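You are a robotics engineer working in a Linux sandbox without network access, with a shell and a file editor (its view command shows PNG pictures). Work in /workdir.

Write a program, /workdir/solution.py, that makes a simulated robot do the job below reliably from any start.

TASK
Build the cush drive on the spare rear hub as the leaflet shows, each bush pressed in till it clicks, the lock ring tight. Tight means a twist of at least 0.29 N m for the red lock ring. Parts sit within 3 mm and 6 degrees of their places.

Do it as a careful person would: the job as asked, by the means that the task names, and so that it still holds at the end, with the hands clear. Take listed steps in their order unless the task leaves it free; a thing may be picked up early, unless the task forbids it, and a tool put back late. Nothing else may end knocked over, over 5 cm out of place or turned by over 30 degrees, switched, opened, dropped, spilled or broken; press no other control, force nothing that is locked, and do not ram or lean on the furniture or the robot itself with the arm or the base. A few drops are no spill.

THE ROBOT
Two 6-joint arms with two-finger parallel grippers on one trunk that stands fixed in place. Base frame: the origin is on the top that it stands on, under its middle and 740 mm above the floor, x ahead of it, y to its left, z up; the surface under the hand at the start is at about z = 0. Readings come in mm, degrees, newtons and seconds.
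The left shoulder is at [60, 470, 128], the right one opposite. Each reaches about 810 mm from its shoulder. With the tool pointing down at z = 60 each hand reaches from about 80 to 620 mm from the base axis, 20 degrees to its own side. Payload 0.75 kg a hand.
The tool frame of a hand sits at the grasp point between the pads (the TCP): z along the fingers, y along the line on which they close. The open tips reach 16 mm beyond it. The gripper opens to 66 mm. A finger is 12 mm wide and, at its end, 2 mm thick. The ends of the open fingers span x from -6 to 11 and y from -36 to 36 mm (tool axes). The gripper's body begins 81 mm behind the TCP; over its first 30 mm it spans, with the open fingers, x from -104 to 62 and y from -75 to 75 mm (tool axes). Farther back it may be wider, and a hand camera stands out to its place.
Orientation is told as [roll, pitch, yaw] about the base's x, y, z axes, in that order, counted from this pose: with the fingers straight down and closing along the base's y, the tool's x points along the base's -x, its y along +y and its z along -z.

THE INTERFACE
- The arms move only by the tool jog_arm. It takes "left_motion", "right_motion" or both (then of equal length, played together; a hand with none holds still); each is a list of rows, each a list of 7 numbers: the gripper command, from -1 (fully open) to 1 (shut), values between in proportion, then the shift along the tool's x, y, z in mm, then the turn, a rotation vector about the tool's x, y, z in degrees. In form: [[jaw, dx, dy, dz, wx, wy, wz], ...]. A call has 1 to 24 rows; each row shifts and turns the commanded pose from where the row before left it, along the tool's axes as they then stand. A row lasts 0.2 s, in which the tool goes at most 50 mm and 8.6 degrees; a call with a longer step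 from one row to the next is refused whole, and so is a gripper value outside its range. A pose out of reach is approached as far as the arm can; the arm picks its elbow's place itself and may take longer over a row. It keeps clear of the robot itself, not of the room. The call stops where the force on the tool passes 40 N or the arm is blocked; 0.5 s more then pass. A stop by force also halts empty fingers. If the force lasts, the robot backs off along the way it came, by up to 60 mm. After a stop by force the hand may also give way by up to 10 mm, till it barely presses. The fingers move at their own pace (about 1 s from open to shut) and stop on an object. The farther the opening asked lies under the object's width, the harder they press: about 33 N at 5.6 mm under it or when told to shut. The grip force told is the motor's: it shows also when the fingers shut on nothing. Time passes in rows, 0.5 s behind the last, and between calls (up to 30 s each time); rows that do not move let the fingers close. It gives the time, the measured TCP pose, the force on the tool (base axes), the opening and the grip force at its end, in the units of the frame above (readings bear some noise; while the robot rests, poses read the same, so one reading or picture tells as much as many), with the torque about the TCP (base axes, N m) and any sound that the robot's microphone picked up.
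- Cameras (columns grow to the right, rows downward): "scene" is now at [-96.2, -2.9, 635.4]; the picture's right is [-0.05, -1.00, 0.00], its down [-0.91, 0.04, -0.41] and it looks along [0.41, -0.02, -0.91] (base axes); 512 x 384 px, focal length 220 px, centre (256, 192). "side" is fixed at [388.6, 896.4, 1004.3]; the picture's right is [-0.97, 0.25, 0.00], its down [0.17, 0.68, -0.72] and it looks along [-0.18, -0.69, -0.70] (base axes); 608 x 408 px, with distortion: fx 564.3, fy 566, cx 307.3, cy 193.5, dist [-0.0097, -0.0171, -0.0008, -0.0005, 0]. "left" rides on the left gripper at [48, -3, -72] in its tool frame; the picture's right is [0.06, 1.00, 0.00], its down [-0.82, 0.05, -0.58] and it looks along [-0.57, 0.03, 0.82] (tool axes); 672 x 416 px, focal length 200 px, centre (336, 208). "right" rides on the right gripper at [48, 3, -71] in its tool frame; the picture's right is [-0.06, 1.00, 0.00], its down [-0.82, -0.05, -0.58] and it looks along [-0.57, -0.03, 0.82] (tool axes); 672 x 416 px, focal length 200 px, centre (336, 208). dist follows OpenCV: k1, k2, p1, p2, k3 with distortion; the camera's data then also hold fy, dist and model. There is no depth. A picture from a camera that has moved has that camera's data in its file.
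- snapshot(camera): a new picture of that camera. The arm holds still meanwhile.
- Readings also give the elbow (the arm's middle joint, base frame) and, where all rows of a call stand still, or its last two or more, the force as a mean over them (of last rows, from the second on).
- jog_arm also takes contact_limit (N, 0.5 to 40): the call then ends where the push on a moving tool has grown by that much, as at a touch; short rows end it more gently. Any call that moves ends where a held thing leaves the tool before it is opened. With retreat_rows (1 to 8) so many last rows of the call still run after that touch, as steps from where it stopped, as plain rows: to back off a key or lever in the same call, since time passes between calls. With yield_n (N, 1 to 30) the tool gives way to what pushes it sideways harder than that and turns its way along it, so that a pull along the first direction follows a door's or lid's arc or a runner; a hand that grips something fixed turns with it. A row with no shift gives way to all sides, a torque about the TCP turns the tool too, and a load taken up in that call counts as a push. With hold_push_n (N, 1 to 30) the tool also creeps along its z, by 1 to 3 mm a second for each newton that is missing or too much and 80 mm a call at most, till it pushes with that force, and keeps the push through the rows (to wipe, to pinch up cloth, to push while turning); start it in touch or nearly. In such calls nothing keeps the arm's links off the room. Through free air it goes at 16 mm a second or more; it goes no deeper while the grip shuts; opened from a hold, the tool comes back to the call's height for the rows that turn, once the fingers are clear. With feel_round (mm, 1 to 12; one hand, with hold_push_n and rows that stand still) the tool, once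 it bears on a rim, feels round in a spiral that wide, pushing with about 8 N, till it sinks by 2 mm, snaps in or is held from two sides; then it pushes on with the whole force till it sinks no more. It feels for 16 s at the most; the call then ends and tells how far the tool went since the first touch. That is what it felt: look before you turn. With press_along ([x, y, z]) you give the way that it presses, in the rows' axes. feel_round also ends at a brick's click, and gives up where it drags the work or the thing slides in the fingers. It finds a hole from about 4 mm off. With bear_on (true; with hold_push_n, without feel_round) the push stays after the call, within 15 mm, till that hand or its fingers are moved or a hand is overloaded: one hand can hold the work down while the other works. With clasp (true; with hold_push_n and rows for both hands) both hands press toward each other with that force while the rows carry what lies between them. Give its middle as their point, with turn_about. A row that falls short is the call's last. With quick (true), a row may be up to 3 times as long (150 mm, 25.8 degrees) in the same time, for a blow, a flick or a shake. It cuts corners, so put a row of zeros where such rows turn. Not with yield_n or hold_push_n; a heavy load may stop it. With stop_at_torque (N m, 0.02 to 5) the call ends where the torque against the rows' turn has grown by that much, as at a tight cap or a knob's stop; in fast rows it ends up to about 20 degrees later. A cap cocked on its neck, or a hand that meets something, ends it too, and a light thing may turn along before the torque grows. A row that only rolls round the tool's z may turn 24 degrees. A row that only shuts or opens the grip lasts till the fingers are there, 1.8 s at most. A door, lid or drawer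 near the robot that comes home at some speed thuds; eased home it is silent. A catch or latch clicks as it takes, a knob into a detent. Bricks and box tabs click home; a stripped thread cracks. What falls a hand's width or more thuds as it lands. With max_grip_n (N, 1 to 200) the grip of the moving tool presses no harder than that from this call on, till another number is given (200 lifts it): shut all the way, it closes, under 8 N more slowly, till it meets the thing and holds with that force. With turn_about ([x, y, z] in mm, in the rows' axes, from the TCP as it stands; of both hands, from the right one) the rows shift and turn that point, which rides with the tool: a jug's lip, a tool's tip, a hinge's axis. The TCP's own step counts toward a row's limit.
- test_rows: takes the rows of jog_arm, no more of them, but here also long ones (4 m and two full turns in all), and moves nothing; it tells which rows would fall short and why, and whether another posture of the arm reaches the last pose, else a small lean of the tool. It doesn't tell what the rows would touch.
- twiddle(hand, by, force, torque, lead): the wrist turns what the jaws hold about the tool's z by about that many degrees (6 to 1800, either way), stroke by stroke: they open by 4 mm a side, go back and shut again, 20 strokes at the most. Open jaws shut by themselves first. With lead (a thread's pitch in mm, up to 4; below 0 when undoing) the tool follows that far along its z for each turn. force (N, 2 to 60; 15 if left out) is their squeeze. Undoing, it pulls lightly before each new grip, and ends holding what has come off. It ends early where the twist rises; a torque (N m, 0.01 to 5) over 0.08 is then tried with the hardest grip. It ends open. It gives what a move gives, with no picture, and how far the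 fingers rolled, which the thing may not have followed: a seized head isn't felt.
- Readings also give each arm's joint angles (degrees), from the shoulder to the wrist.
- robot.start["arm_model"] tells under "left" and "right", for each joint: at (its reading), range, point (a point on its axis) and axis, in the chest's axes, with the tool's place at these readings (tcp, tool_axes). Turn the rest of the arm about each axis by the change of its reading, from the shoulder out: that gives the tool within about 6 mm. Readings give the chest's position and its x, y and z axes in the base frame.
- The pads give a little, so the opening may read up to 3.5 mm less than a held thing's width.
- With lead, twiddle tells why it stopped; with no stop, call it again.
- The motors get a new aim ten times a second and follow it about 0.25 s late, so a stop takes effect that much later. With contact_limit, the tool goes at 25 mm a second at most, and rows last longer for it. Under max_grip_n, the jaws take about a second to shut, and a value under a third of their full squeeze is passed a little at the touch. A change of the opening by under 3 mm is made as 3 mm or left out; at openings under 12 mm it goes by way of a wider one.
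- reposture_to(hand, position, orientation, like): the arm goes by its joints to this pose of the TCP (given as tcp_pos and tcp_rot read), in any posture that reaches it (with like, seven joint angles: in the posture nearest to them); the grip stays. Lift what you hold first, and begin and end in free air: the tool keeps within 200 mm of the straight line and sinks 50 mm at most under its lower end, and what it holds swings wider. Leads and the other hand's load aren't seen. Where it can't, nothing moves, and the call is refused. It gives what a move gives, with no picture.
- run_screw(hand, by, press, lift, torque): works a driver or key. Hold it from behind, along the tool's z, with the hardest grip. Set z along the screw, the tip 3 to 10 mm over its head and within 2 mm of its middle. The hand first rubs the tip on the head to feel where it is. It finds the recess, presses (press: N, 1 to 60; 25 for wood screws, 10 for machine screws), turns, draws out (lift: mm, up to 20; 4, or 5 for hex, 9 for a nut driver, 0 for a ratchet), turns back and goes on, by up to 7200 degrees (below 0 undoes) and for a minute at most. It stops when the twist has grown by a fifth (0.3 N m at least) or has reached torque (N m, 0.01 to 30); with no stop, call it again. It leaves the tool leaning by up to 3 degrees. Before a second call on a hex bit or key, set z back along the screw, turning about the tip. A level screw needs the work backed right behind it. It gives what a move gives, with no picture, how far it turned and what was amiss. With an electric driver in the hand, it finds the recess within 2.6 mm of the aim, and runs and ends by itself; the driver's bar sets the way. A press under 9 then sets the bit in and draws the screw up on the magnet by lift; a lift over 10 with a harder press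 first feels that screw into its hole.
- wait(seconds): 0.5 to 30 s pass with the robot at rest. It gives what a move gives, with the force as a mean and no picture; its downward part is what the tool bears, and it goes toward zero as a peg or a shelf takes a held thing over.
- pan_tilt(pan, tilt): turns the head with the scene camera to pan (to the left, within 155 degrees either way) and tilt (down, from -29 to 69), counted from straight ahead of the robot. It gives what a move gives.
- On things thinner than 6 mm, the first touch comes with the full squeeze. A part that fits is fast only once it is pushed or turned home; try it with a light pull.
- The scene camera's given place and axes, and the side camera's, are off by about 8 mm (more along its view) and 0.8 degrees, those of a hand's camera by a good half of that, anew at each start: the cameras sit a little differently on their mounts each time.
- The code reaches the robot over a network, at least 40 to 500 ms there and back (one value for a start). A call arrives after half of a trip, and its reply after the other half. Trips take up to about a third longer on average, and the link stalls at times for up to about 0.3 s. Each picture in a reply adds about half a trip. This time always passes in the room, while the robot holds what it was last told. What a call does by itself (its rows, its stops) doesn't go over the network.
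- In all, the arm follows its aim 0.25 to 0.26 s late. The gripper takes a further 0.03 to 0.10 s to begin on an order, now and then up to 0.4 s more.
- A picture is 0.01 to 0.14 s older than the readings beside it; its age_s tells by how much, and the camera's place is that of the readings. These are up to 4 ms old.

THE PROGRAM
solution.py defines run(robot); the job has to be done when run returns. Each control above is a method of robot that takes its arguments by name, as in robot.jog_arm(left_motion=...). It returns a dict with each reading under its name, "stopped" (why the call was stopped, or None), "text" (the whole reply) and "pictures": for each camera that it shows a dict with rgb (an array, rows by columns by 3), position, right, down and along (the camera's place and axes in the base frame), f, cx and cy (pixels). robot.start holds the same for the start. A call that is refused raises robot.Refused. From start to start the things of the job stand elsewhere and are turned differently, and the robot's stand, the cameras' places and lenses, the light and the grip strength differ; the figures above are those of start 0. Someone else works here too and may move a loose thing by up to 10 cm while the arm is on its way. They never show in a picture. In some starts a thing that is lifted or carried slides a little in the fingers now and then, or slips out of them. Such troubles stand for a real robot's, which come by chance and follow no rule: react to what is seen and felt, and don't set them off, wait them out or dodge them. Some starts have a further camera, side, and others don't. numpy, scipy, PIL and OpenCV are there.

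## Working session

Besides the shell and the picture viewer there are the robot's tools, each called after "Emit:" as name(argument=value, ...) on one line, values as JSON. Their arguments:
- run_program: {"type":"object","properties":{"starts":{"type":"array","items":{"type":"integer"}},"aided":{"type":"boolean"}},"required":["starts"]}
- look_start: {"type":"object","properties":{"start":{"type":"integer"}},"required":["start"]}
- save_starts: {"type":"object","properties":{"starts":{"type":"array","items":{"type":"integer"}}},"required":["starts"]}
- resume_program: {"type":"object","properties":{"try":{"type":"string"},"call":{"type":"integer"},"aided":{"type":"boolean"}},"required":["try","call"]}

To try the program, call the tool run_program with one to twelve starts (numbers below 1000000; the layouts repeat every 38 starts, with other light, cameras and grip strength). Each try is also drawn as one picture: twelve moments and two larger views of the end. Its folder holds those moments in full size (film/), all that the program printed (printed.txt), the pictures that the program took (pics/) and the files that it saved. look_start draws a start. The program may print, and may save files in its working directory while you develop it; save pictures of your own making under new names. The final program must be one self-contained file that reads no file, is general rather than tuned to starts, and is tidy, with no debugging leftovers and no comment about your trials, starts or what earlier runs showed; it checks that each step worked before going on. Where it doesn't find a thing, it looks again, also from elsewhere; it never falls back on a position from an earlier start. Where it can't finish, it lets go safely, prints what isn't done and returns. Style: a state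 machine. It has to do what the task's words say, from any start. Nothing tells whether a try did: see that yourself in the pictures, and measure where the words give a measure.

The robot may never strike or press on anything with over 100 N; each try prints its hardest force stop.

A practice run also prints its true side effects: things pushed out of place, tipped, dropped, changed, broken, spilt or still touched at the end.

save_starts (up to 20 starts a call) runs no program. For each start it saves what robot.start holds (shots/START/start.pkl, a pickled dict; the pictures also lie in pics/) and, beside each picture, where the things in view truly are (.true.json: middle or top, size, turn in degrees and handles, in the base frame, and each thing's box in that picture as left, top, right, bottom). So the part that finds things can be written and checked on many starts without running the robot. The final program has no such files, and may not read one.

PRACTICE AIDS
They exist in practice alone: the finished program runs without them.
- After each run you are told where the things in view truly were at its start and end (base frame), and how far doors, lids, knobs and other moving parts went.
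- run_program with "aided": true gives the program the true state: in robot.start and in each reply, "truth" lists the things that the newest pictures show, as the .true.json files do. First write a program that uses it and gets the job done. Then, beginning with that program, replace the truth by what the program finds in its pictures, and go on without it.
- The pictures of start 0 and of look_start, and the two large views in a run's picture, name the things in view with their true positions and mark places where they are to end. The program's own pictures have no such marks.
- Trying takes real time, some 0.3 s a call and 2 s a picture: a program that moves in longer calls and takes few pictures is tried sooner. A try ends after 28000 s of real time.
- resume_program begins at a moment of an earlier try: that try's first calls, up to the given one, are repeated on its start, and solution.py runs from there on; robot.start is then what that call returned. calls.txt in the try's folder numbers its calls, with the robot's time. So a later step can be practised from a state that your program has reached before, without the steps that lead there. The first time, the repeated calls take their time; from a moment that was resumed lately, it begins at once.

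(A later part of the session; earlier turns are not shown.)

View /tmp/m159.png

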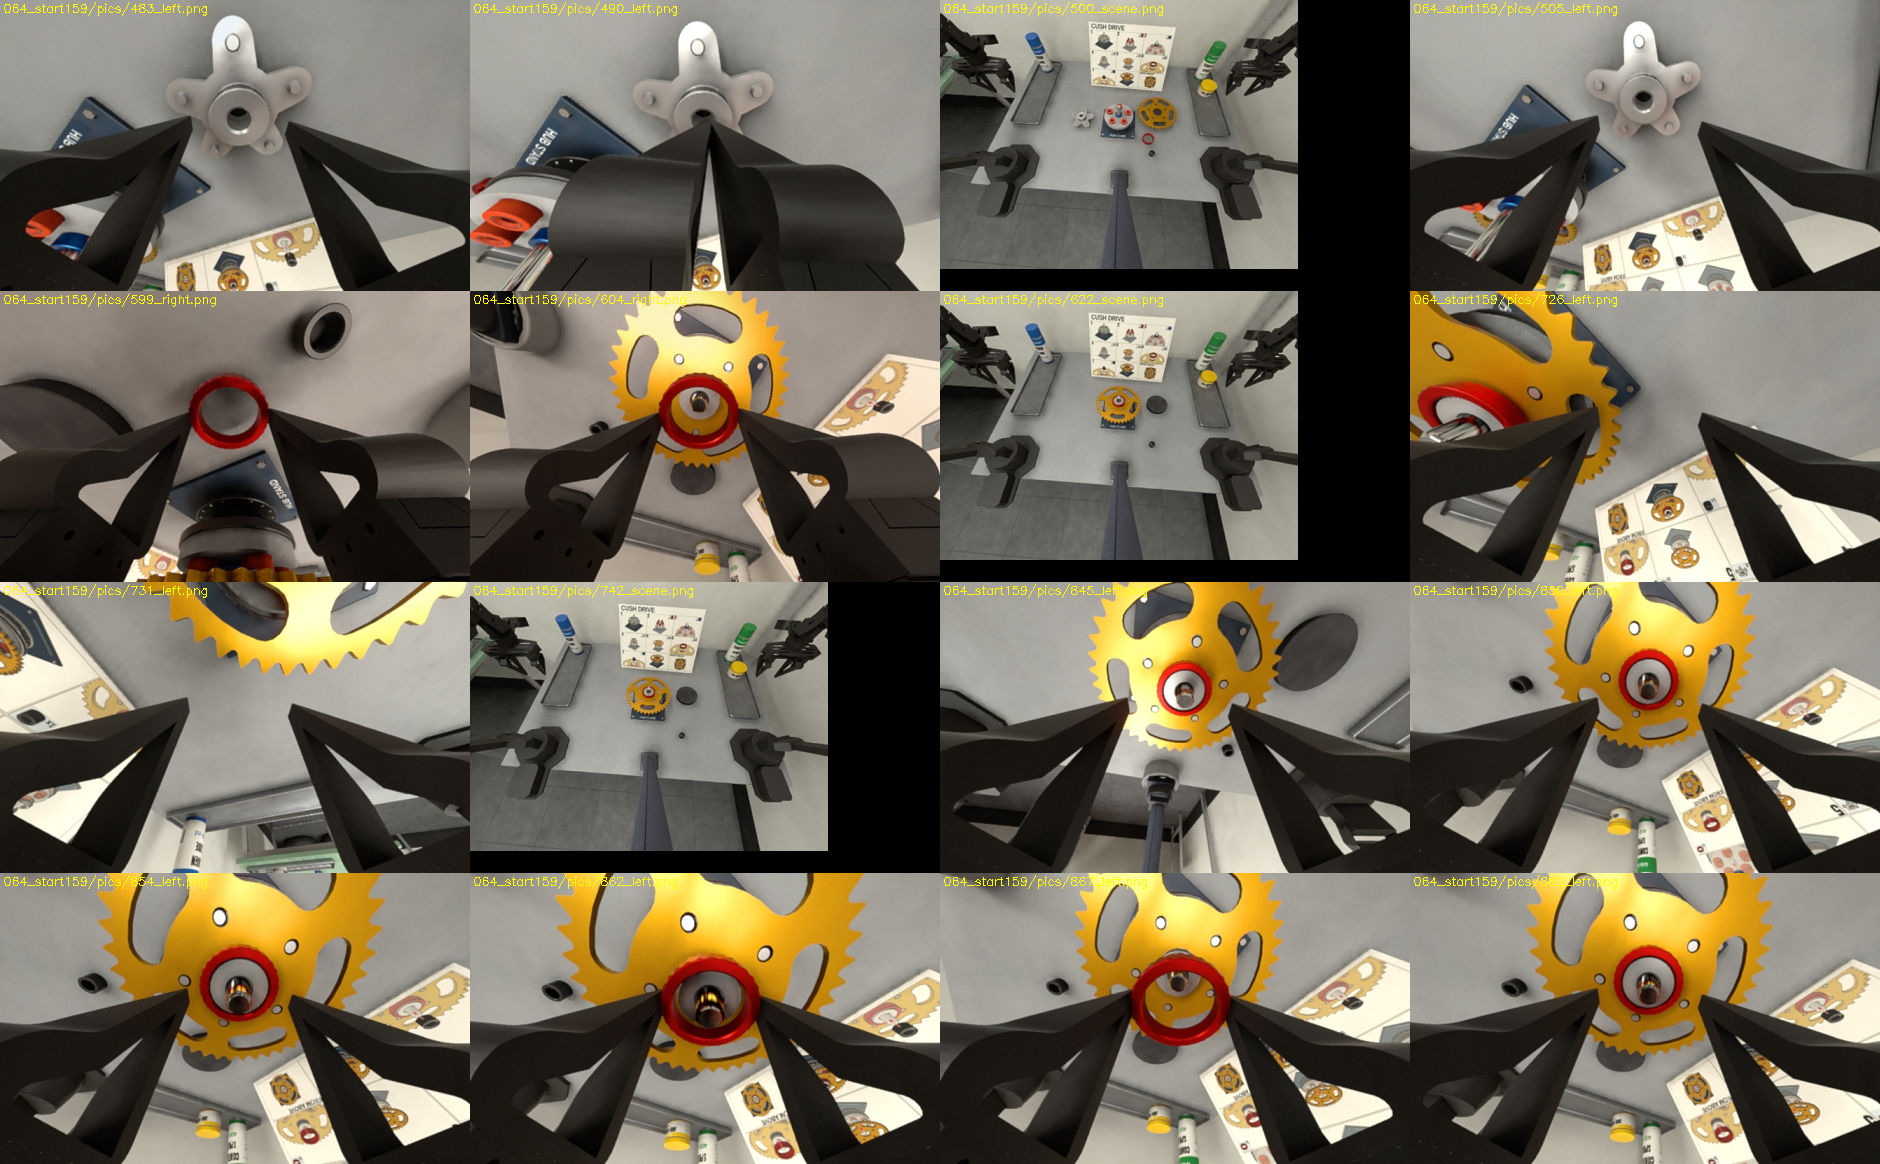

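View /tmp/m154.png

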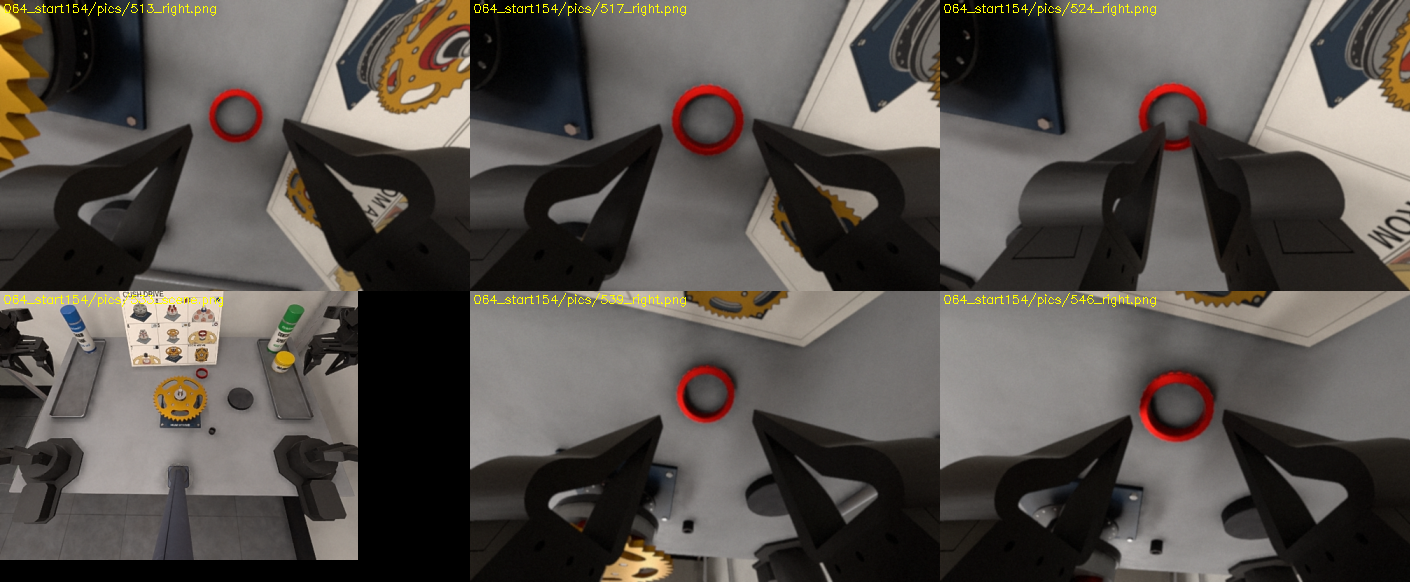

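Emit:
run_program(starts=[164,165,166,167,168,169,170,171,172,173,174,175])

```text
start 164: the program ran to its end; ended at 716 s after 529 calls; force stops 0; side effects: none; picture: runs/065_start164/film.png
truly, at the start (base frame, mm): blue inner spacer middle [213.0, 242.0, 6.0], turned -18.0 degrees; five-pin drive flange middle [342.0, 247.0, 24.0], turned 135.0 degrees; quick-change sprocket middle [359.0, -166.0, 23.0], turned -83.0 degrees; black axle collar middle [46.0, -251.0, 10.0], turned 147.0 degrees; orange cush bush middle [401.0, 106.0, 14.0], turned 95.0 degrees; orange cush bush middle [188.0, -102.0, 14.0], turned 54.0 degrees; orange cush bush middle [274.0, 130.0, 14.0], turned -49.0 degrees; orange cush bush middle [146.0, 95.0, 14.0], turned 133.0 degrees; orange cush bush middle [136.0, 28.0, 14.0], turned 113.0 degrees; red lock ring middle [241.0, -340.0, 7.0], turned 58.0 degrees; steel drip pan middle [459.0, -481.0, 10.0], turned -92.0 degrees; awning hub grease tin middle [513.0, -488.0, 34.0], turned -92.0 degrees; awning contact spray can middle [634.0, -487.0, 107.0], turned -92.0 degrees; cush drive leaflet middle [625.0, 50.0, 133.0], turned -97.0 degrees; black sprocket rest middle [359.0, -166.0, 10.0], turned -93.0 degrees
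truly, at the end (base frame, mm): blue inner spacer middle [281.0, 5.0, 84.0], turned 25.0 degrees; five-pin drive flange middle [282.0, 9.0, 97.0], turned -21.0 degrees; quick-change sprocket middle [281.0, 5.0, 101.0], turned -93.0 degrees; black axle collar middle [281.0, 5.0, 130.0], turned -100.0 degrees; orange cush bush middle [296.0, 48.0, 76.0], turned 17.0 degrees; orange cush bush middle [242.0, -21.0, 76.0], turned 26.0 degrees; orange cush bush middle [244.0, 34.0, 76.0], turned -176.0 degrees; orange cush bush middle [293.0, -39.0, 76.0], turned 156.0 degrees; orange cush bush middle [326.0, 4.0, 76.0], turned 21.0 degrees; red lock ring middle [280.0, 5.0, 111.0], turned 65.0 degrees; steel drip pan middle [459.0, -481.0, 10.0], turned -92.0 degrees; awning hub grease tin middle [513.0, -488.0, 34.0], turned -92.0 degrees; steel drip pan middle [492.0, 478.0, 10.0], turned -92.0 degrees; black sprocket rest middle [359.0, -166.0, 10.0], turned -93.0 degrees; awning contact spray can middle [634.0, -487.0, 107.0], turned -92.0 degrees; awning chain lube can middle [667.0, 472.0, 107.0], turned -92.0 degrees
The cush drive is built.

start 165: the program ran to its end; ended at 798 s after 609 calls; force stops 0; side effects: none; picture: runs/065_start165/film.png
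truly, at the start (base frame, mm): blue inner spacer middle [166.0, 330.0, 6.0], turned 36.0 degrees; five-pin drive flange middle [379.0, 214.0, 24.0], turned 24.0 degrees; quick-change sprocket middle [333.0, -177.0, 23.0], turned -91.0 degrees; black axle collar middle [152.0, -80.0, 10.0], turned -129.0 degrees; orange cush bush middle [409.0, 330.0, 14.0], turned 12.0 degrees; orange cush bush middle [147.0, 16.0, 14.0], turned 177.0 degrees; orange cush bush middle [154.0, 199.0, 14.0], turned 157.0 degrees; orange cush bush middle [238.0, 200.0, 14.0], turned 70.0 degrees; orange cush bush middle [414.0, 77.0, 14.0], turned 135.0 degrees; red lock ring middle [301.0, -303.0, 7.0], turned 12.0 degrees; steel drip pan middle [447.0, 509.0, 10.0], turned -87.0 degrees; steel drip pan middle [492.0, -449.0, 10.0], turned -87.0 degrees; awning hub grease tin middle [547.0, -452.0, 34.0], turned -87.0 degrees; awning chain lube can middle [622.0, 518.0, 107.0], turned -87.0 degrees; awning contact spray can middle [667.0, -441.0, 107.0], turned -87.0 degrees; black sprocket rest middle [333.0, -177.0, 10.0], turned -101.0 degrees
truly, at the end (base frame, mm): blue inner spacer middle [275.0, 21.0, 84.0], turned 41.0 degrees; five-pin drive flange middle [271.0, 23.0, 97.0], turned 56.0 degrees; quick-change sprocket middle [275.0, 20.0, 101.0], turned -160.0 degrees; black axle collar middle [275.0, 20.0, 130.0], turned -127.0 degrees; orange cush bush middle [236.0, 46.0, 76.0], turned -7.0 degrees; orange cush bush middle [291.0, -22.0, 76.0], turned -109.0 degrees; orange cush bush middle [239.0, -8.0, 76.0], turned -104.0 degrees; orange cush bush middle [287.0, 65.0, 76.0], turned 40.0 degrees; orange cush bush middle [321.0, 23.0, 76.0], turned 11.0 degrees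; red lock ring middle [275.0, 21.0, 111.0], turned -37.0 degrees; steel drip pan middle [447.0, 509.0, 10.0], turned -87.0 degrees; steel drip pan middle [492.0, -449.0, 10.0], turned -87.0 degrees; awning hub grease tin middle [547.0, -452.0, 34.0], turned -87.0 degrees; black sprocket rest middle [333.0, -177.0, 10.0], turned -101.0 degrees; awning chain lube can middle [622.0, 518.0, 107.0], turned -87.0 degrees; awning contact spray can middle [667.0, -441.0, 107.0], turned -87.0 degrees
The cush drive is built.

start 166: the program ran to its end; ended at 673 s after 524 calls; force stops 0; side effects: none; picture: runs/065_start166/film.png
truly, at the start (base frame, mm): blue inner spacer middle [108.0, -41.0, 6.0], turned 60.0 degrees; five-pin drive flange middle [347.0, 159.0, 24.0], turned -166.0 degrees; quick-change sprocket middle [318.0, -316.0, 23.0], turned -68.0 degrees; black axle collar middle [16.0, -279.0, 10.0], turned -112.0 degrees; orange cush bush middle [131.0, -154.0, 14.0], turned 98.0 degrees; orange cush bush middle [419.0, -56.0, 14.0], turned -7.0 degrees; orange cush bush middle [187.0, 98.0, 14.0], turned -61.0 degrees; orange cush bush middle [186.0, 218.0, 14.0], turned -128.0 degrees; orange cush bush middle [396.0, 3.0, 14.0], turned 157.0 degrees; red lock ring middle [188.0, -325.0, 7.0], turned -174.0 degrees; black sprocket rest middle [318.0, -316.0, 10.0], turned -78.0 degrees; awning hub grease tin middle [506.0, -542.0, 34.0], turned -88.0 degrees; steel drip pan middle [424.0, 422.0, 10.0], turned -88.0 degrees; steel drip pan middle [451.0, -538.0, 10.0], turned -88.0 degrees; awning contact spray can middle [626.0, -533.0, 107.0], turned -88.0 degrees; awning chain lube can middle [599.0, 426.0, 107.0],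 turned -88.0 degrees
truly, at the end (base frame, mm): blue inner spacer middle [242.0, -64.0, 84.0], turned 134.0 degrees; five-pin drive flange middle [244.0, -68.0, 97.0], turned -161.0 degrees; quick-change sprocket middle [242.0, -63.0, 101.0], turned -17.0 degrees; black axle collar middle [242.0, -63.0, 130.0], turned -150.0 degrees; orange cush bush middle [206.0, -92.0, 76.0], turned 148.0 degrees; orange cush bush middle [258.0, -107.0, 76.0], turned 26.0 degrees; orange cush bush middle [204.0, -38.0, 76.0], turned -30.0 degrees; orange cush bush middle [255.0, -20.0, 76.0], turned -159.0 degrees; orange cush bush middle [288.0, -63.0, 76.0], turned -86.0 degrees; red lock ring middle [242.0, -64.0, 111.0], turned -166.0 degrees; black sprocket rest middle [319.0, -315.0, 10.0], turned -78.0 degrees; steel drip pan middle [424.0, 422.0, 10.0], turned -88.0 degrees; steel drip pan middle [451.0, -538.0, 10.0], turned -88.0 degrees; awning hub grease tin middle [506.0, -542.0, 34.0], turned -88.0 degrees; awning chain lube can middle [599.0, 426.0, 107.0], turned -88.0 degrees; awning contact spray can middle [626.0, -533.0, 107.0], turned -88.0 degrees
The cush drive is built.

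start 167: the program ran to its end; ended at 720 s after 565 calls; force stops 0; side effects: none; picture: runs/065_start167/film.png
truly, at the start (base frame, mm): blue inner spacer middle [103.0, 281.0, 6.0], turned -14.0 degrees; five-pin drive flange middle [355.0, 186.0, 24.0], turned -62.0 degrees; quick-change sprocket middle [353.0, -194.0, 23.0], turned -90.0 degrees; black axle collar middle [87.0, -106.0, 10.0], turned 63.0 degrees; orange cush bush middle [184.0, 221.0, 14.0], turned 54.0 degrees; orange cush bush middle [96.0, 78.0, 14.0], turned -154.0 degrees; orange cush bush middle [14.0, 280.0, 14.0], turned -141.0 degrees; orange cush bush middle [390.0, 31.0, 14.0], turned -17.0 degrees; orange cush bush middle [245.0, 350.0, 14.0], turned -143.0 degrees; red lock ring middle [79.0, -261.0, 7.0], turned -25.0 degrees; steel drip pan middle [433.0, 526.0, 10.0], turned -89.0 degrees; steel drip pan middle [457.0, -434.0, 10.0], turned -89.0 degrees; awning hub grease tin middle [512.0, -438.0, 34.0], turned -89.0 degrees; awning chain lube can middle [608.0, 530.0, 107.0], turned -89.0 degrees; awning contact spray can middle [632.0, -430.0, 107.0], turned -89.0 degrees; black sprocket rest middle [353.0, -194.0, 10.0], turned -100.0 degrees
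truly, at the end (base frame, mm): blue inner spacer middle [250.0, 41.0, 84.0], turned -6.0 degrees; five-pin drive flange middle [255.0, 41.0, 97.0], turned -89.0 degrees; quick-change sprocket middle [251.0, 41.0, 101.0], turned 127.0 degrees; black axle collar middle [250.0, 41.0, 130.0], turned 83.0 degrees; orange cush bush middle [296.0, 42.0, 76.0], turned -49.0 degrees; orange cush bush middle [214.0, 13.0, 76.0], turned 177.0 degrees; orange cush bush middle [263.0, 85.0, 76.0], turned -116.0 degrees; orange cush bush middle [266.0, -2.0, 76.0], turned -3.0 degrees; orange cush bush middle [212.0, 67.0, 76.0], turned -162.0 degrees; red lock ring middle [250.0, 41.0, 111.0], turned -45.0 degrees; steel drip pan middle [457.0, -434.0, 10.0], turned -89.0 degrees; steel drip pan middle [433.0, 526.0, 10.0], turned -89.0 degrees; awning hub grease tin middle [512.0, -438.0, 34.0], turned -89.0 degrees; black sprocket rest middle [353.0, -194.0, 10.0], turned -100.0 degrees; awning chain lube can middle [608.0, 530.0, 107.0], turned -89.0 degrees; awning contact spray can middle [632.0, -430.0, 107.0], turned -89.0 degrees
The cush drive is built.

start 168: the program ran to its end; ended at 777 s after 548 calls; force stops 0; side effects: none; picture: runs/065_start168/film.png
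truly, at the start (base frame, mm): blue inner spacer middle [373.0, 196.0, 6.0], turned 32.0 degrees; five-pin drive flange middle [355.0, 308.0, 24.0], turned -90.0 degrees; quick-change sprocket middle [336.0, -188.0, 23.0], turned -99.0 degrees; black axle collar middle [134.0, -252.0, 10.0], turned -35.0 degrees; orange cush bush middle [455.0, 286.0, 14.0], turned -31.0 degrees; orange cush bush middle [148.0, 91.0, 14.0], turned -169.0 degrees; orange cush bush middle [232.0, 298.0, 14.0], turned 156.0 degrees; orange cush bush middle [420.0, 16.0, 14.0], turned 87.0 degrees; orange cush bush middle [166.0, 227.0, 14.0], turned 168.0 degrees; red lock ring middle [176.0, -62.0, 7.0], turned -20.0 degrees; awning hub grease tin middle [477.0, -447.0, 34.0], turned -97.0 degrees; steel drip pan middle [423.0, -436.0, 10.0], turned -97.0 degrees; awning contact spray can middle [597.0, -456.0, 107.0], turned -97.0 degrees; steel drip pan middle [534.0, 518.0, 10.0], turned -97.0 degrees; awning chain lube can middle [708.0, 497.0, 107.0], turned -97.0 degrees; black sprocket rest middle [336.0, -188.0, 10.0], turned -109.0 degrees
truly, at the end (base frame, mm): blue inner spacer middle [285.0, 63.0, 84.0], turned -1.0 degrees; five-pin drive flange middle [289.0, 63.0, 97.0], turned -97.0 degrees; quick-change sprocket middle [285.0, 63.0, 101.0], turned 47.0 degrees; black axle collar middle [285.0, 63.0, 130.0], turned -43.0 degrees; orange cush bush middle [304.0, 105.0, 76.0], turned -122.0 degrees; orange cush bush middle [331.0, 58.0, 76.0], turned 120.0 degrees; orange cush bush middle [251.0, 95.0, 76.0], turned 144.0 degrees; orange cush bush middle [294.0, 18.0, 76.0], turned 94.0 degrees; orange cush bush middle [245.0, 41.0, 76.0], turned -116.0 degrees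; red lock ring middle [285.0, 64.0, 111.0], turned -141.0 degrees; steel drip pan middle [423.0, -436.0, 10.0], turned -97.0 degrees; awning hub grease tin middle [477.0, -447.0, 34.0], turned -97.0 degrees; black sprocket rest middle [336.0, -188.0, 10.0], turned -109.0 degrees; awning contact spray can middle [597.0, -456.0, 107.0], turned -97.0 degrees; steel drip pan middle [534.0, 518.0, 10.0], turned -97.0 degrees
The cush drive is built.

start 169: the program ran to its end; ended at 760 s after 603 calls; force stops 0; side effects: none; picture: runs/065_start169/film.png
truly, at the start (base frame, mm): blue inner spacer middle [462.0, 2.0, 6.0], turned 106.0 degrees; five-pin drive flange middle [393.0, 220.0, 24.0], turned -179.0 degrees; quick-change sprocket middle [396.0, -235.0, 23.0], turned -84.0 degrees; black axle collar middle [253.0, -226.0, 10.0], turned -24.0 degrees; orange cush bush middle [145.0, -82.0, 14.0], turned -39.0 degrees; orange cush bush middle [122.0, 80.0, 14.0], turned -133.0 degrees; orange cush bush middle [290.0, 211.0, 14.0], turned -114.0 degrees; orange cush bush middle [192.0, 122.0, 14.0], turned 88.0 degrees; orange cush bush middle [166.0, 205.0, 14.0], turned 147.0 degrees; red lock ring middle [45.0, -157.0, 7.0], turned 31.0 degrees; black sprocket rest middle [396.0, -235.0, 10.0], turned -94.0 degrees; steel drip pan middle [440.0, 438.0, 10.0], turned -85.0 degrees; cush drive leaflet middle [639.0, -10.0, 133.0], turned -82.0 degrees
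truly, at the end (base frame, mm): blue inner spacer middle [291.0, -59.0, 84.0], turned 88.0 degrees; five-pin drive flange middle [287.0, -61.0, 97.0], turned 131.0 degrees; quick-change sprocket middle [291.0, -59.0, 101.0], turned 59.0 degrees; black axle collar middle [291.0, -58.0, 130.0], turned -36.0 degrees; orange cush bush middle [309.0, -101.0, 76.0], turned -15.0 degrees; orange cush bush middle [336.0, -54.0, 76.0], turned -64.0 degrees; orange cush bush middle [301.0, -14.0, 76.0], turned -169.0 degrees; orange cush bush middle [256.0, -89.0, 76.0], turned -143.0 degrees; orange cush bush middle [251.0, -35.0, 76.0], turned 169.0 degrees; red lock ring middle [291.0, -59.0, 111.0], turned 13.0 degrees; steel drip pan middle [440.0, 438.0, 10.0], turned -85.0 degrees; black sprocket rest middle [397.0, -235.0, 10.0], turned -94.0 degrees; steel drip pan middle [530.0, -518.0, 10.0], turned -85.0 degrees; awning chain lube can middle [614.0, 454.0, 107.0], turned -85.0 degrees; awning hub grease tin middle [585.0, -518.0, 34.0], turned -85.0 degrees
The cush drive is built.

start 170: the program ran to its end; ended at 696 s after 528 calls; force stops 0; side effects: none; picture: runs/065_start170/film.png
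truly, at the start (base frame, mm): blue inner spacer middle [173.0, 196.0, 6.0], turned -122.0 degrees; five-pin drive flange middle [393.0, 183.0, 24.0], turned 116.0 degrees; quick-change sprocket middle [365.0, -348.0, 23.0], turned -77.0 degrees; black axle collar middle [101.0, -137.0, 10.0], turned 61.0 degrees; orange cush bush middle [262.0, 39.0, 14.0], turned -103.0 degrees; orange cush bush middle [194.0, 269.0, 14.0], turned -92.0 degrees; orange cush bush middle [247.0, 183.0, 14.0], turned -90.0 degrees; orange cush bush middle [193.0, 55.0, 14.0], turned -71.0 degrees; orange cush bush middle [384.0, 45.0, 14.0], turned -10.0 degrees; red lock ring middle [443.0, -78.0, 7.0], turned 39.0 degrees; black sprocket rest middle [365.0, -348.0, 10.0], turned -87.0 degrees; cush drive leaflet middle [625.0, -112.0, 133.0], turned -95.0 degrees
truly, at the end (base frame, mm): blue inner spacer middle [276.0, -91.0, 84.0], turned -146.0 degrees; five-pin drive flange middle [272.0, -89.0, 97.0], turned 51.0 degrees; quick-change sprocket middle [276.0, -92.0, 101.0], turned -93.0 degrees; black axle collar middle [276.0, -91.0, 130.0], turned 80.0 degrees; orange cush bush middle [322.0, -93.0, 76.0], turned -11.0 degrees; orange cush bush middle [240.0, -63.0, 76.0], turned -118.0 degrees; orange cush bush middle [292.0, -48.0, 76.0], turned -126.0 degrees; orange cush bush middle [238.0, -117.0, 76.0], turned -106.0 degrees; orange cush bush middle [288.0, -136.0, 76.0], turned 8.0 degrees; red lock ring middle [276.0, -91.0, 111.0], turned -89.0 degrees; black sprocket rest middle [365.0, -348.0, 10.0], turned -87.0 degrees; steel drip pan middle [489.0, 381.0, 10.0], turned -92.0 degrees; steel drip pan middle [452.0, -578.0, 10.0], turned -92.0 degrees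; awning hub grease tin middle [507.0, -586.0, 34.0], turned -92.0 degrees; awning contact spray can middle [627.0, -585.0, 107.0], turned -92.0 degrees; awning chain lube can middle [664.0, 374.0, 107.0], turned -92.0 degrees
The cush drive is built.

start 171: the program ran to its end; ended at 736 s after 576 calls; force stops 0; side effects: none; picture: runs/065_start171/film.png
truly, at the start (base frame, mm): blue inner spacer middle [396.0, 284.0, 6.0], turned 78.0 degrees; five-pin drive flange middle [339.0, 183.0, 24.0], turned -21.0 degrees; quick-change sprocket middle [277.0, -214.0, 23.0], turned -92.0 degrees; black axle collar middle [115.0, -118.0, 10.0], turned -73.0 degrees; orange cush bush middle [419.0, 61.0, 14.0], turned -123.0 degrees; orange cush bush middle [124.0, -8.0, 14.0], turned 70.0 degrees; orange cush bush middle [166.0, 93.0, 14.0], turned -74.0 degrees; orange cush bush middle [208.0, 313.0, 14.0], turned -150.0 degrees; orange cush bush middle [219.0, 108.0, 14.0], turned 92.0 degrees; red lock ring middle [420.0, -72.0, 7.0], turned -110.0 degrees; black sprocket rest middle [277.0, -214.0, 10.0], turned -102.0 degrees; cush drive leaflet middle [589.0, -56.0, 133.0], turned -98.0 degrees; steel drip pan middle [503.0, 434.0, 10.0], turned -95.0 degrees
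truly, at the end (base frame, mm): blue inner spacer middle [270.0, -29.0, 84.0], turned 31.0 degrees; five-pin drive flange middle [272.0, -25.0, 97.0], turned -23.0 degrees; quick-change sprocket middle [270.0, -29.0, 101.0], turned 49.0 degrees; black axle collar middle [270.0, -29.0, 130.0], turned -57.0 degrees; orange cush bush middle [281.0, -74.0, 76.0], turned -130.0 degrees; orange cush bush middle [316.0, -33.0, 76.0], turned -176.0 degrees; orange cush bush middle [231.0, -53.0, 76.0], turned -115.0 degrees; orange cush bush middle [235.0, 1.0, 76.0], turned -155.0 degrees; orange cush bush middle [288.0, 13.0, 76.0], turned 99.0 degrees; red lock ring middle [270.0, -29.0, 111.0], turned 164.0 degrees; steel drip pan middle [426.0, -523.0, 10.0], turned -95.0 degrees; black sprocket rest middle [277.0, -214.0, 10.0], turned -102.0 degrees; awning hub grease tin middle [480.0, -533.0, 34.0], turned -95.0 degrees; steel drip pan middle [503.0, 434.0, 10.0], turned -95.0 degrees; awning contact spray can middle [600.0, -537.0, 107.0], turned -95.0 degrees; awning chain lube can middle [677.0, 420.0, 107.0], turned -95.0 degrees
The cush drive is built.

start 172: the program ran to its end; ended at 841 s after 601 calls; force stops 0; side effects: none; picture: runs/065_start172/film.png
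truly, at the start (base frame, mm): blue inner spacer middle [44.0, 224.0, 6.0], turned -7.0 degrees; five-pin drive flange middle [374.0, 326.0, 24.0], turned -154.0 degrees; quick-change sprocket middle [374.0, -154.0, 23.0], turned -91.0 degrees; black axle collar middle [152.0, -223.0, 10.0], turned -160.0 degrees; orange cush bush middle [256.0, 222.0, 14.0], turned -14.0 degrees; orange cush bush middle [390.0, 185.0, 14.0], turned -126.0 degrees; orange cush bush middle [167.0, 33.0, 14.0], turned 72.0 degrees; orange cush bush middle [435.0, 70.0, 14.0], turned 40.0 degrees; orange cush bush middle [186.0, 241.0, 14.0], turned -147.0 degrees; red lock ring middle [111.0, -97.0, 7.0], turned -130.0 degrees; steel drip pan middle [515.0, 523.0, 10.0], turned -94.0 degrees; awning hub grease tin middle [502.0, -443.0, 34.0], turned -94.0 degrees; steel drip pan middle [447.0, -434.0, 10.0], turned -94.0 degrees; awning chain lube can middle [690.0, 511.0, 107.0], turned -94.0 degrees; awning contact spray can middle [622.0, -447.0, 107.0], turned -94.0 degrees
truly, at the end (base frame, mm): blue inner spacer middle [287.0, 58.0, 84.0], turned 13.0 degrees; five-pin drive flange middle [288.0, 54.0, 97.0], turned -167.0 degrees; quick-change sprocket middle [287.0, 58.0, 101.0], turned 49.0 degrees; black axle collar middle [286.0, 58.0, 130.0], turned -7.0 degrees; orange cush bush middle [304.0, 101.0, 76.0], turned -71.0 degrees; orange cush bush middle [248.0, 34.0, 76.0], turned -61.0 degrees; orange cush bush middle [298.0, 14.0, 76.0], turned -21.0 degrees; orange cush bush middle [333.0, 55.0, 76.0], turned -99.0 degrees; orange cush bush middle [251.0, 88.0, 76.0], turned -140.0 degrees; red lock ring middle [287.0, 58.0, 111.0], turned -114.0 degrees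; steel drip pan middle [447.0, -434.0, 10.0], turned -94.0 degrees; awning hub grease tin middle [502.0, -443.0, 34.0], turned -94.0 degrees; steel drip pan middle [515.0, 523.0, 10.0], turned -94.0 degrees; black sprocket rest middle [374.0, -154.0, 10.0], turned -101.0 degrees; awning contact spray can middle [622.0, -447.0, 107.0], turned -94.0 degrees; awning chain lube can middle [690.0, 511.0, 107.0], turned -94.0 degrees
The cush drive is built.

start 173: the program ran to its end; ended at 904 s after 692 calls; force stops 0; side effects: none; picture: runs/065_start173/film.png
truly, at the start (base frame, mm): blue inner spacer middle [3.0, 170.0, 6.0], turned 130.0 degrees; five-pin drive flange middle [367.0, 270.0, 24.0], turned 14.0 degrees; quick-change sprocket middle [361.0, -145.0, 23.0], turned -101.0 degrees; black axle collar middle [83.0, -193.0, 10.0], turned 20.0 degrees; orange cush bush middle [72.0, 340.0, 14.0], turned 177.0 degrees; orange cush bush middle [79.0, 19.0, 14.0], turned -147.0 degrees; orange cush bush middle [275.0, 171.0, 14.0], turned -178.0 degrees; orange cush bush middle [152.0, 174.0, 14.0], turned 112.0 degrees; orange cush bush middle [380.0, 74.0, 14.0], turned -135.0 degrees; red lock ring middle [182.0, -137.0, 7.0], turned 73.0 degrees; steel drip pan middle [474.0, -421.0, 10.0], turned -86.0 degrees; awning hub grease tin middle [530.0, -423.0, 34.0], turned -86.0 degrees; awning contact spray can middle [649.0, -410.0, 107.0], turned -86.0 degrees; steel drip pan middle [413.0, 537.0, 10.0], turned -86.0 degrees
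truly, at the end (base frame, mm): blue inner spacer middle [249.0, 45.0, 84.0], turned 145.0 degrees; five-pin drive flange middle [250.0, 49.0, 97.0], turned -15.0 degrees; quick-change sprocket middle [249.0, 45.0, 101.0], turned 129.0 degrees; black axle collar middle [249.0, 45.0, 130.0], turned -4.0 degrees; orange cush bush middle [260.0, 90.0, 76.0], turned 163.0 degrees; orange cush bush middle [266.0, 2.0, 76.0], turned -48.0 degrees; orange cush bush middle [214.0, 16.0, 76.0], turned -70.0 degrees; orange cush bush middle [210.0, 70.0, 76.0], turned 140.0 degrees; orange cush bush middle [295.0, 48.0, 76.0], turned 86.0 degrees; red lock ring middle [249.0, 45.0, 111.0], turned 47.0 degrees; steel drip pan middle [413.0, 537.0, 10.0], turned -86.0 degrees; steel drip pan middle [474.0, -421.0, 10.0], turned -86.0 degrees; awning hub grease tin middle [530.0, -423.0, 34.0], turned -86.0 degrees; awning chain lube can middle [587.0, 548.0, 107.0], turned -86.0 degrees; black sprocket rest middle [361.0, -145.0, 10.0], turned -111.0 degrees; awning contact spray can middle [649.0, -410.0, 107.0], turned -86.0 degrees
The cush drive is built.

start 174: the program ran to its end; ended at 722 s after 514 calls; force stops 0; side effects: none; picture: runs/065_start174/film.png
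truly, at the start (base frame, mm): blue inner spacer middle [127.0, 228.0, 6.0], turned 93.0 degrees; five-pin drive flange middle [423.0, 142.0, 24.0], turned 179.0 degrees; quick-change sprocket middle [347.0, -218.0, 23.0], turned -77.0 degrees; black axle collar middle [40.0, -166.0, 10.0], turned -158.0 degrees; orange cush bush middle [310.0, 144.0, 14.0], turned 11.0 degrees; orange cush bush middle [338.0, 304.0, 14.0], turned 36.0 degrees; orange cush bush middle [424.0, 255.0, 14.0], turned 119.0 degrees; orange cush bush middle [123.0, 57.0, 14.0], turned -70.0 degrees; orange cush bush middle [443.0, -32.0, 14.0], turned 141.0 degrees; red lock ring middle [132.0, -158.0, 7.0], turned 50.0 degrees; steel drip pan middle [453.0, -472.0, 10.0], turned -92.0 degrees; awning hub grease tin middle [508.0, -479.0, 34.0], turned -92.0 degrees; awning contact spray can middle [628.0, -477.0, 107.0], turned -92.0 degrees; black sprocket rest middle [347.0, -218.0, 10.0], turned -87.0 degrees; cush drive leaflet middle [613.0, -33.0, 133.0], turned -88.0 degrees
truly, at the end (base frame, mm): blue inner spacer middle [273.0, 14.0, 84.0], turned 93.0 degrees; five-pin drive flange middle [269.0, 11.0, 97.0], turned 124.0 degrees; quick-change sprocket middle [273.0, 13.0, 101.0], turned -165.0 degrees; black axle collar middle [273.0, 14.0, 130.0], turned -29.0 degrees; orange cush bush middle [235.0, -12.0, 76.0], turned 104.0 degrees; orange cush bush middle [237.0, 42.0, 76.0], turned 15.0 degrees; orange cush bush middle [289.0, 57.0, 76.0], turned 64.0 degrees; orange cush bush middle [286.0, -30.0, 76.0], turned -64.0 degrees; orange cush bush middle [319.0, 12.0, 76.0], turned 64.0 degrees; red lock ring middle [273.0, 14.0, 111.0], turned 11.0 degrees; steel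 drip pan middle [453.0, -472.0, 10.0], turned -92.0 degrees; awning hub grease tin middle [508.0, -479.0, 34.0], turned -92.0 degrees; black sprocket rest middle [347.0, -219.0, 10.0], turned -86.0 degrees; steel drip pan middle [483.0, 488.0, 10.0], turned -92.0 degrees; awning contact spray can middle [628.0, -477.0, 107.0], turned -92.0 degrees; awning chain lube can middle [658.0, 482.0, 107.0], turned -92.0 degrees
The cush drive is built.

start 175: the program ran to its end; ended at 906 s after 603 calls; force stops 0; side effects: none; picture: runs/065_start175/film.png
truly, at the start (base frame, mm): blue inner spacer middle [351.0, 113.0, 6.0], turned 149.0 degrees; five-pin drive flange middle [390.0, 230.0, 24.0], turned 0.0 degrees; quick-change sprocket middle [278.0, -293.0, 23.0], turned -84.0 degrees; black axle collar middle [323.0, -135.0, 10.0], turned 170.0 degrees; orange cush bush middle [244.0, 210.0, 14.0], turned 134.0 degrees; orange cush bush middle [98.0, -43.0, 14.0], turned -151.0 degrees; orange cush bush middle [263.0, 309.0, 14.0], turned -90.0 degrees; orange cush bush middle [131.0, 174.0, 14.0], turned -107.0 degrees; orange cush bush middle [181.0, 145.0, 14.0], turned 169.0 degrees; red lock ring middle [95.0, 58.0, 7.0], turned -63.0 degrees; awning hub grease tin middle [475.0, -510.0, 34.0], turned -91.0 degrees; steel drip pan middle [420.0, -503.0, 10.0], turned -91.0 degrees; black sprocket rest middle [278.0, -293.0, 10.0], turned -94.0 degrees; steel drip pan middle [443.0, 456.0, 10.0], turned -91.0 degrees; awning contact spray can middle [595.0, -508.0, 107.0], turned -91.0 degrees; awning chain lube can middle [618.0, 452.0, 107.0], turned -91.0 degrees
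truly, at the end (base frame, mm): blue inner spacer middle [237.0, -19.0, 84.0], turned 140.0 degrees; five-pin drive flange middle [233.0, -21.0, 97.0], turned 124.0 degrees; quick-change sprocket middle [237.0, -19.0, 101.0], turned -20.0 degrees; black axle collar middle [237.0, -19.0, 130.0], turned 126.0 degrees; orange cush bush middle [252.0, 25.0, 76.0], turned 93.0 degrees; orange cush bush middle [250.0, -63.0, 76.0], turned 37.0 degrees; orange cush bush middle [200.0, 9.0, 76.0], turned -120.0 degrees; orange cush bush middle [199.0, -45.0, 76.0], turned -2.0 degrees; orange cush bush middle [283.0, -20.0, 76.0], turned 81.0 degrees; red lock ring middle [237.0, -19.0, 111.0], turned -149.0 degrees; black sprocket rest middle [278.0, -293.0, 10.0], turned -94.0 degrees; steel drip pan middle [420.0, -503.0, 10.0], turned -91.0 degrees; steel drip pan middle [443.0, 456.0, 10.0], turned -91.0 degrees; awning hub grease tin middle [475.0, -510.0, 34.0], turned -91.0 degrees; awning contact spray can middle [595.0, -508.0, 107.0], turned -91.0 degrees; awning chain lube can middle [618.0, 452.0, 107.0], turned -91.0 degrees
The cush drive is built.
```

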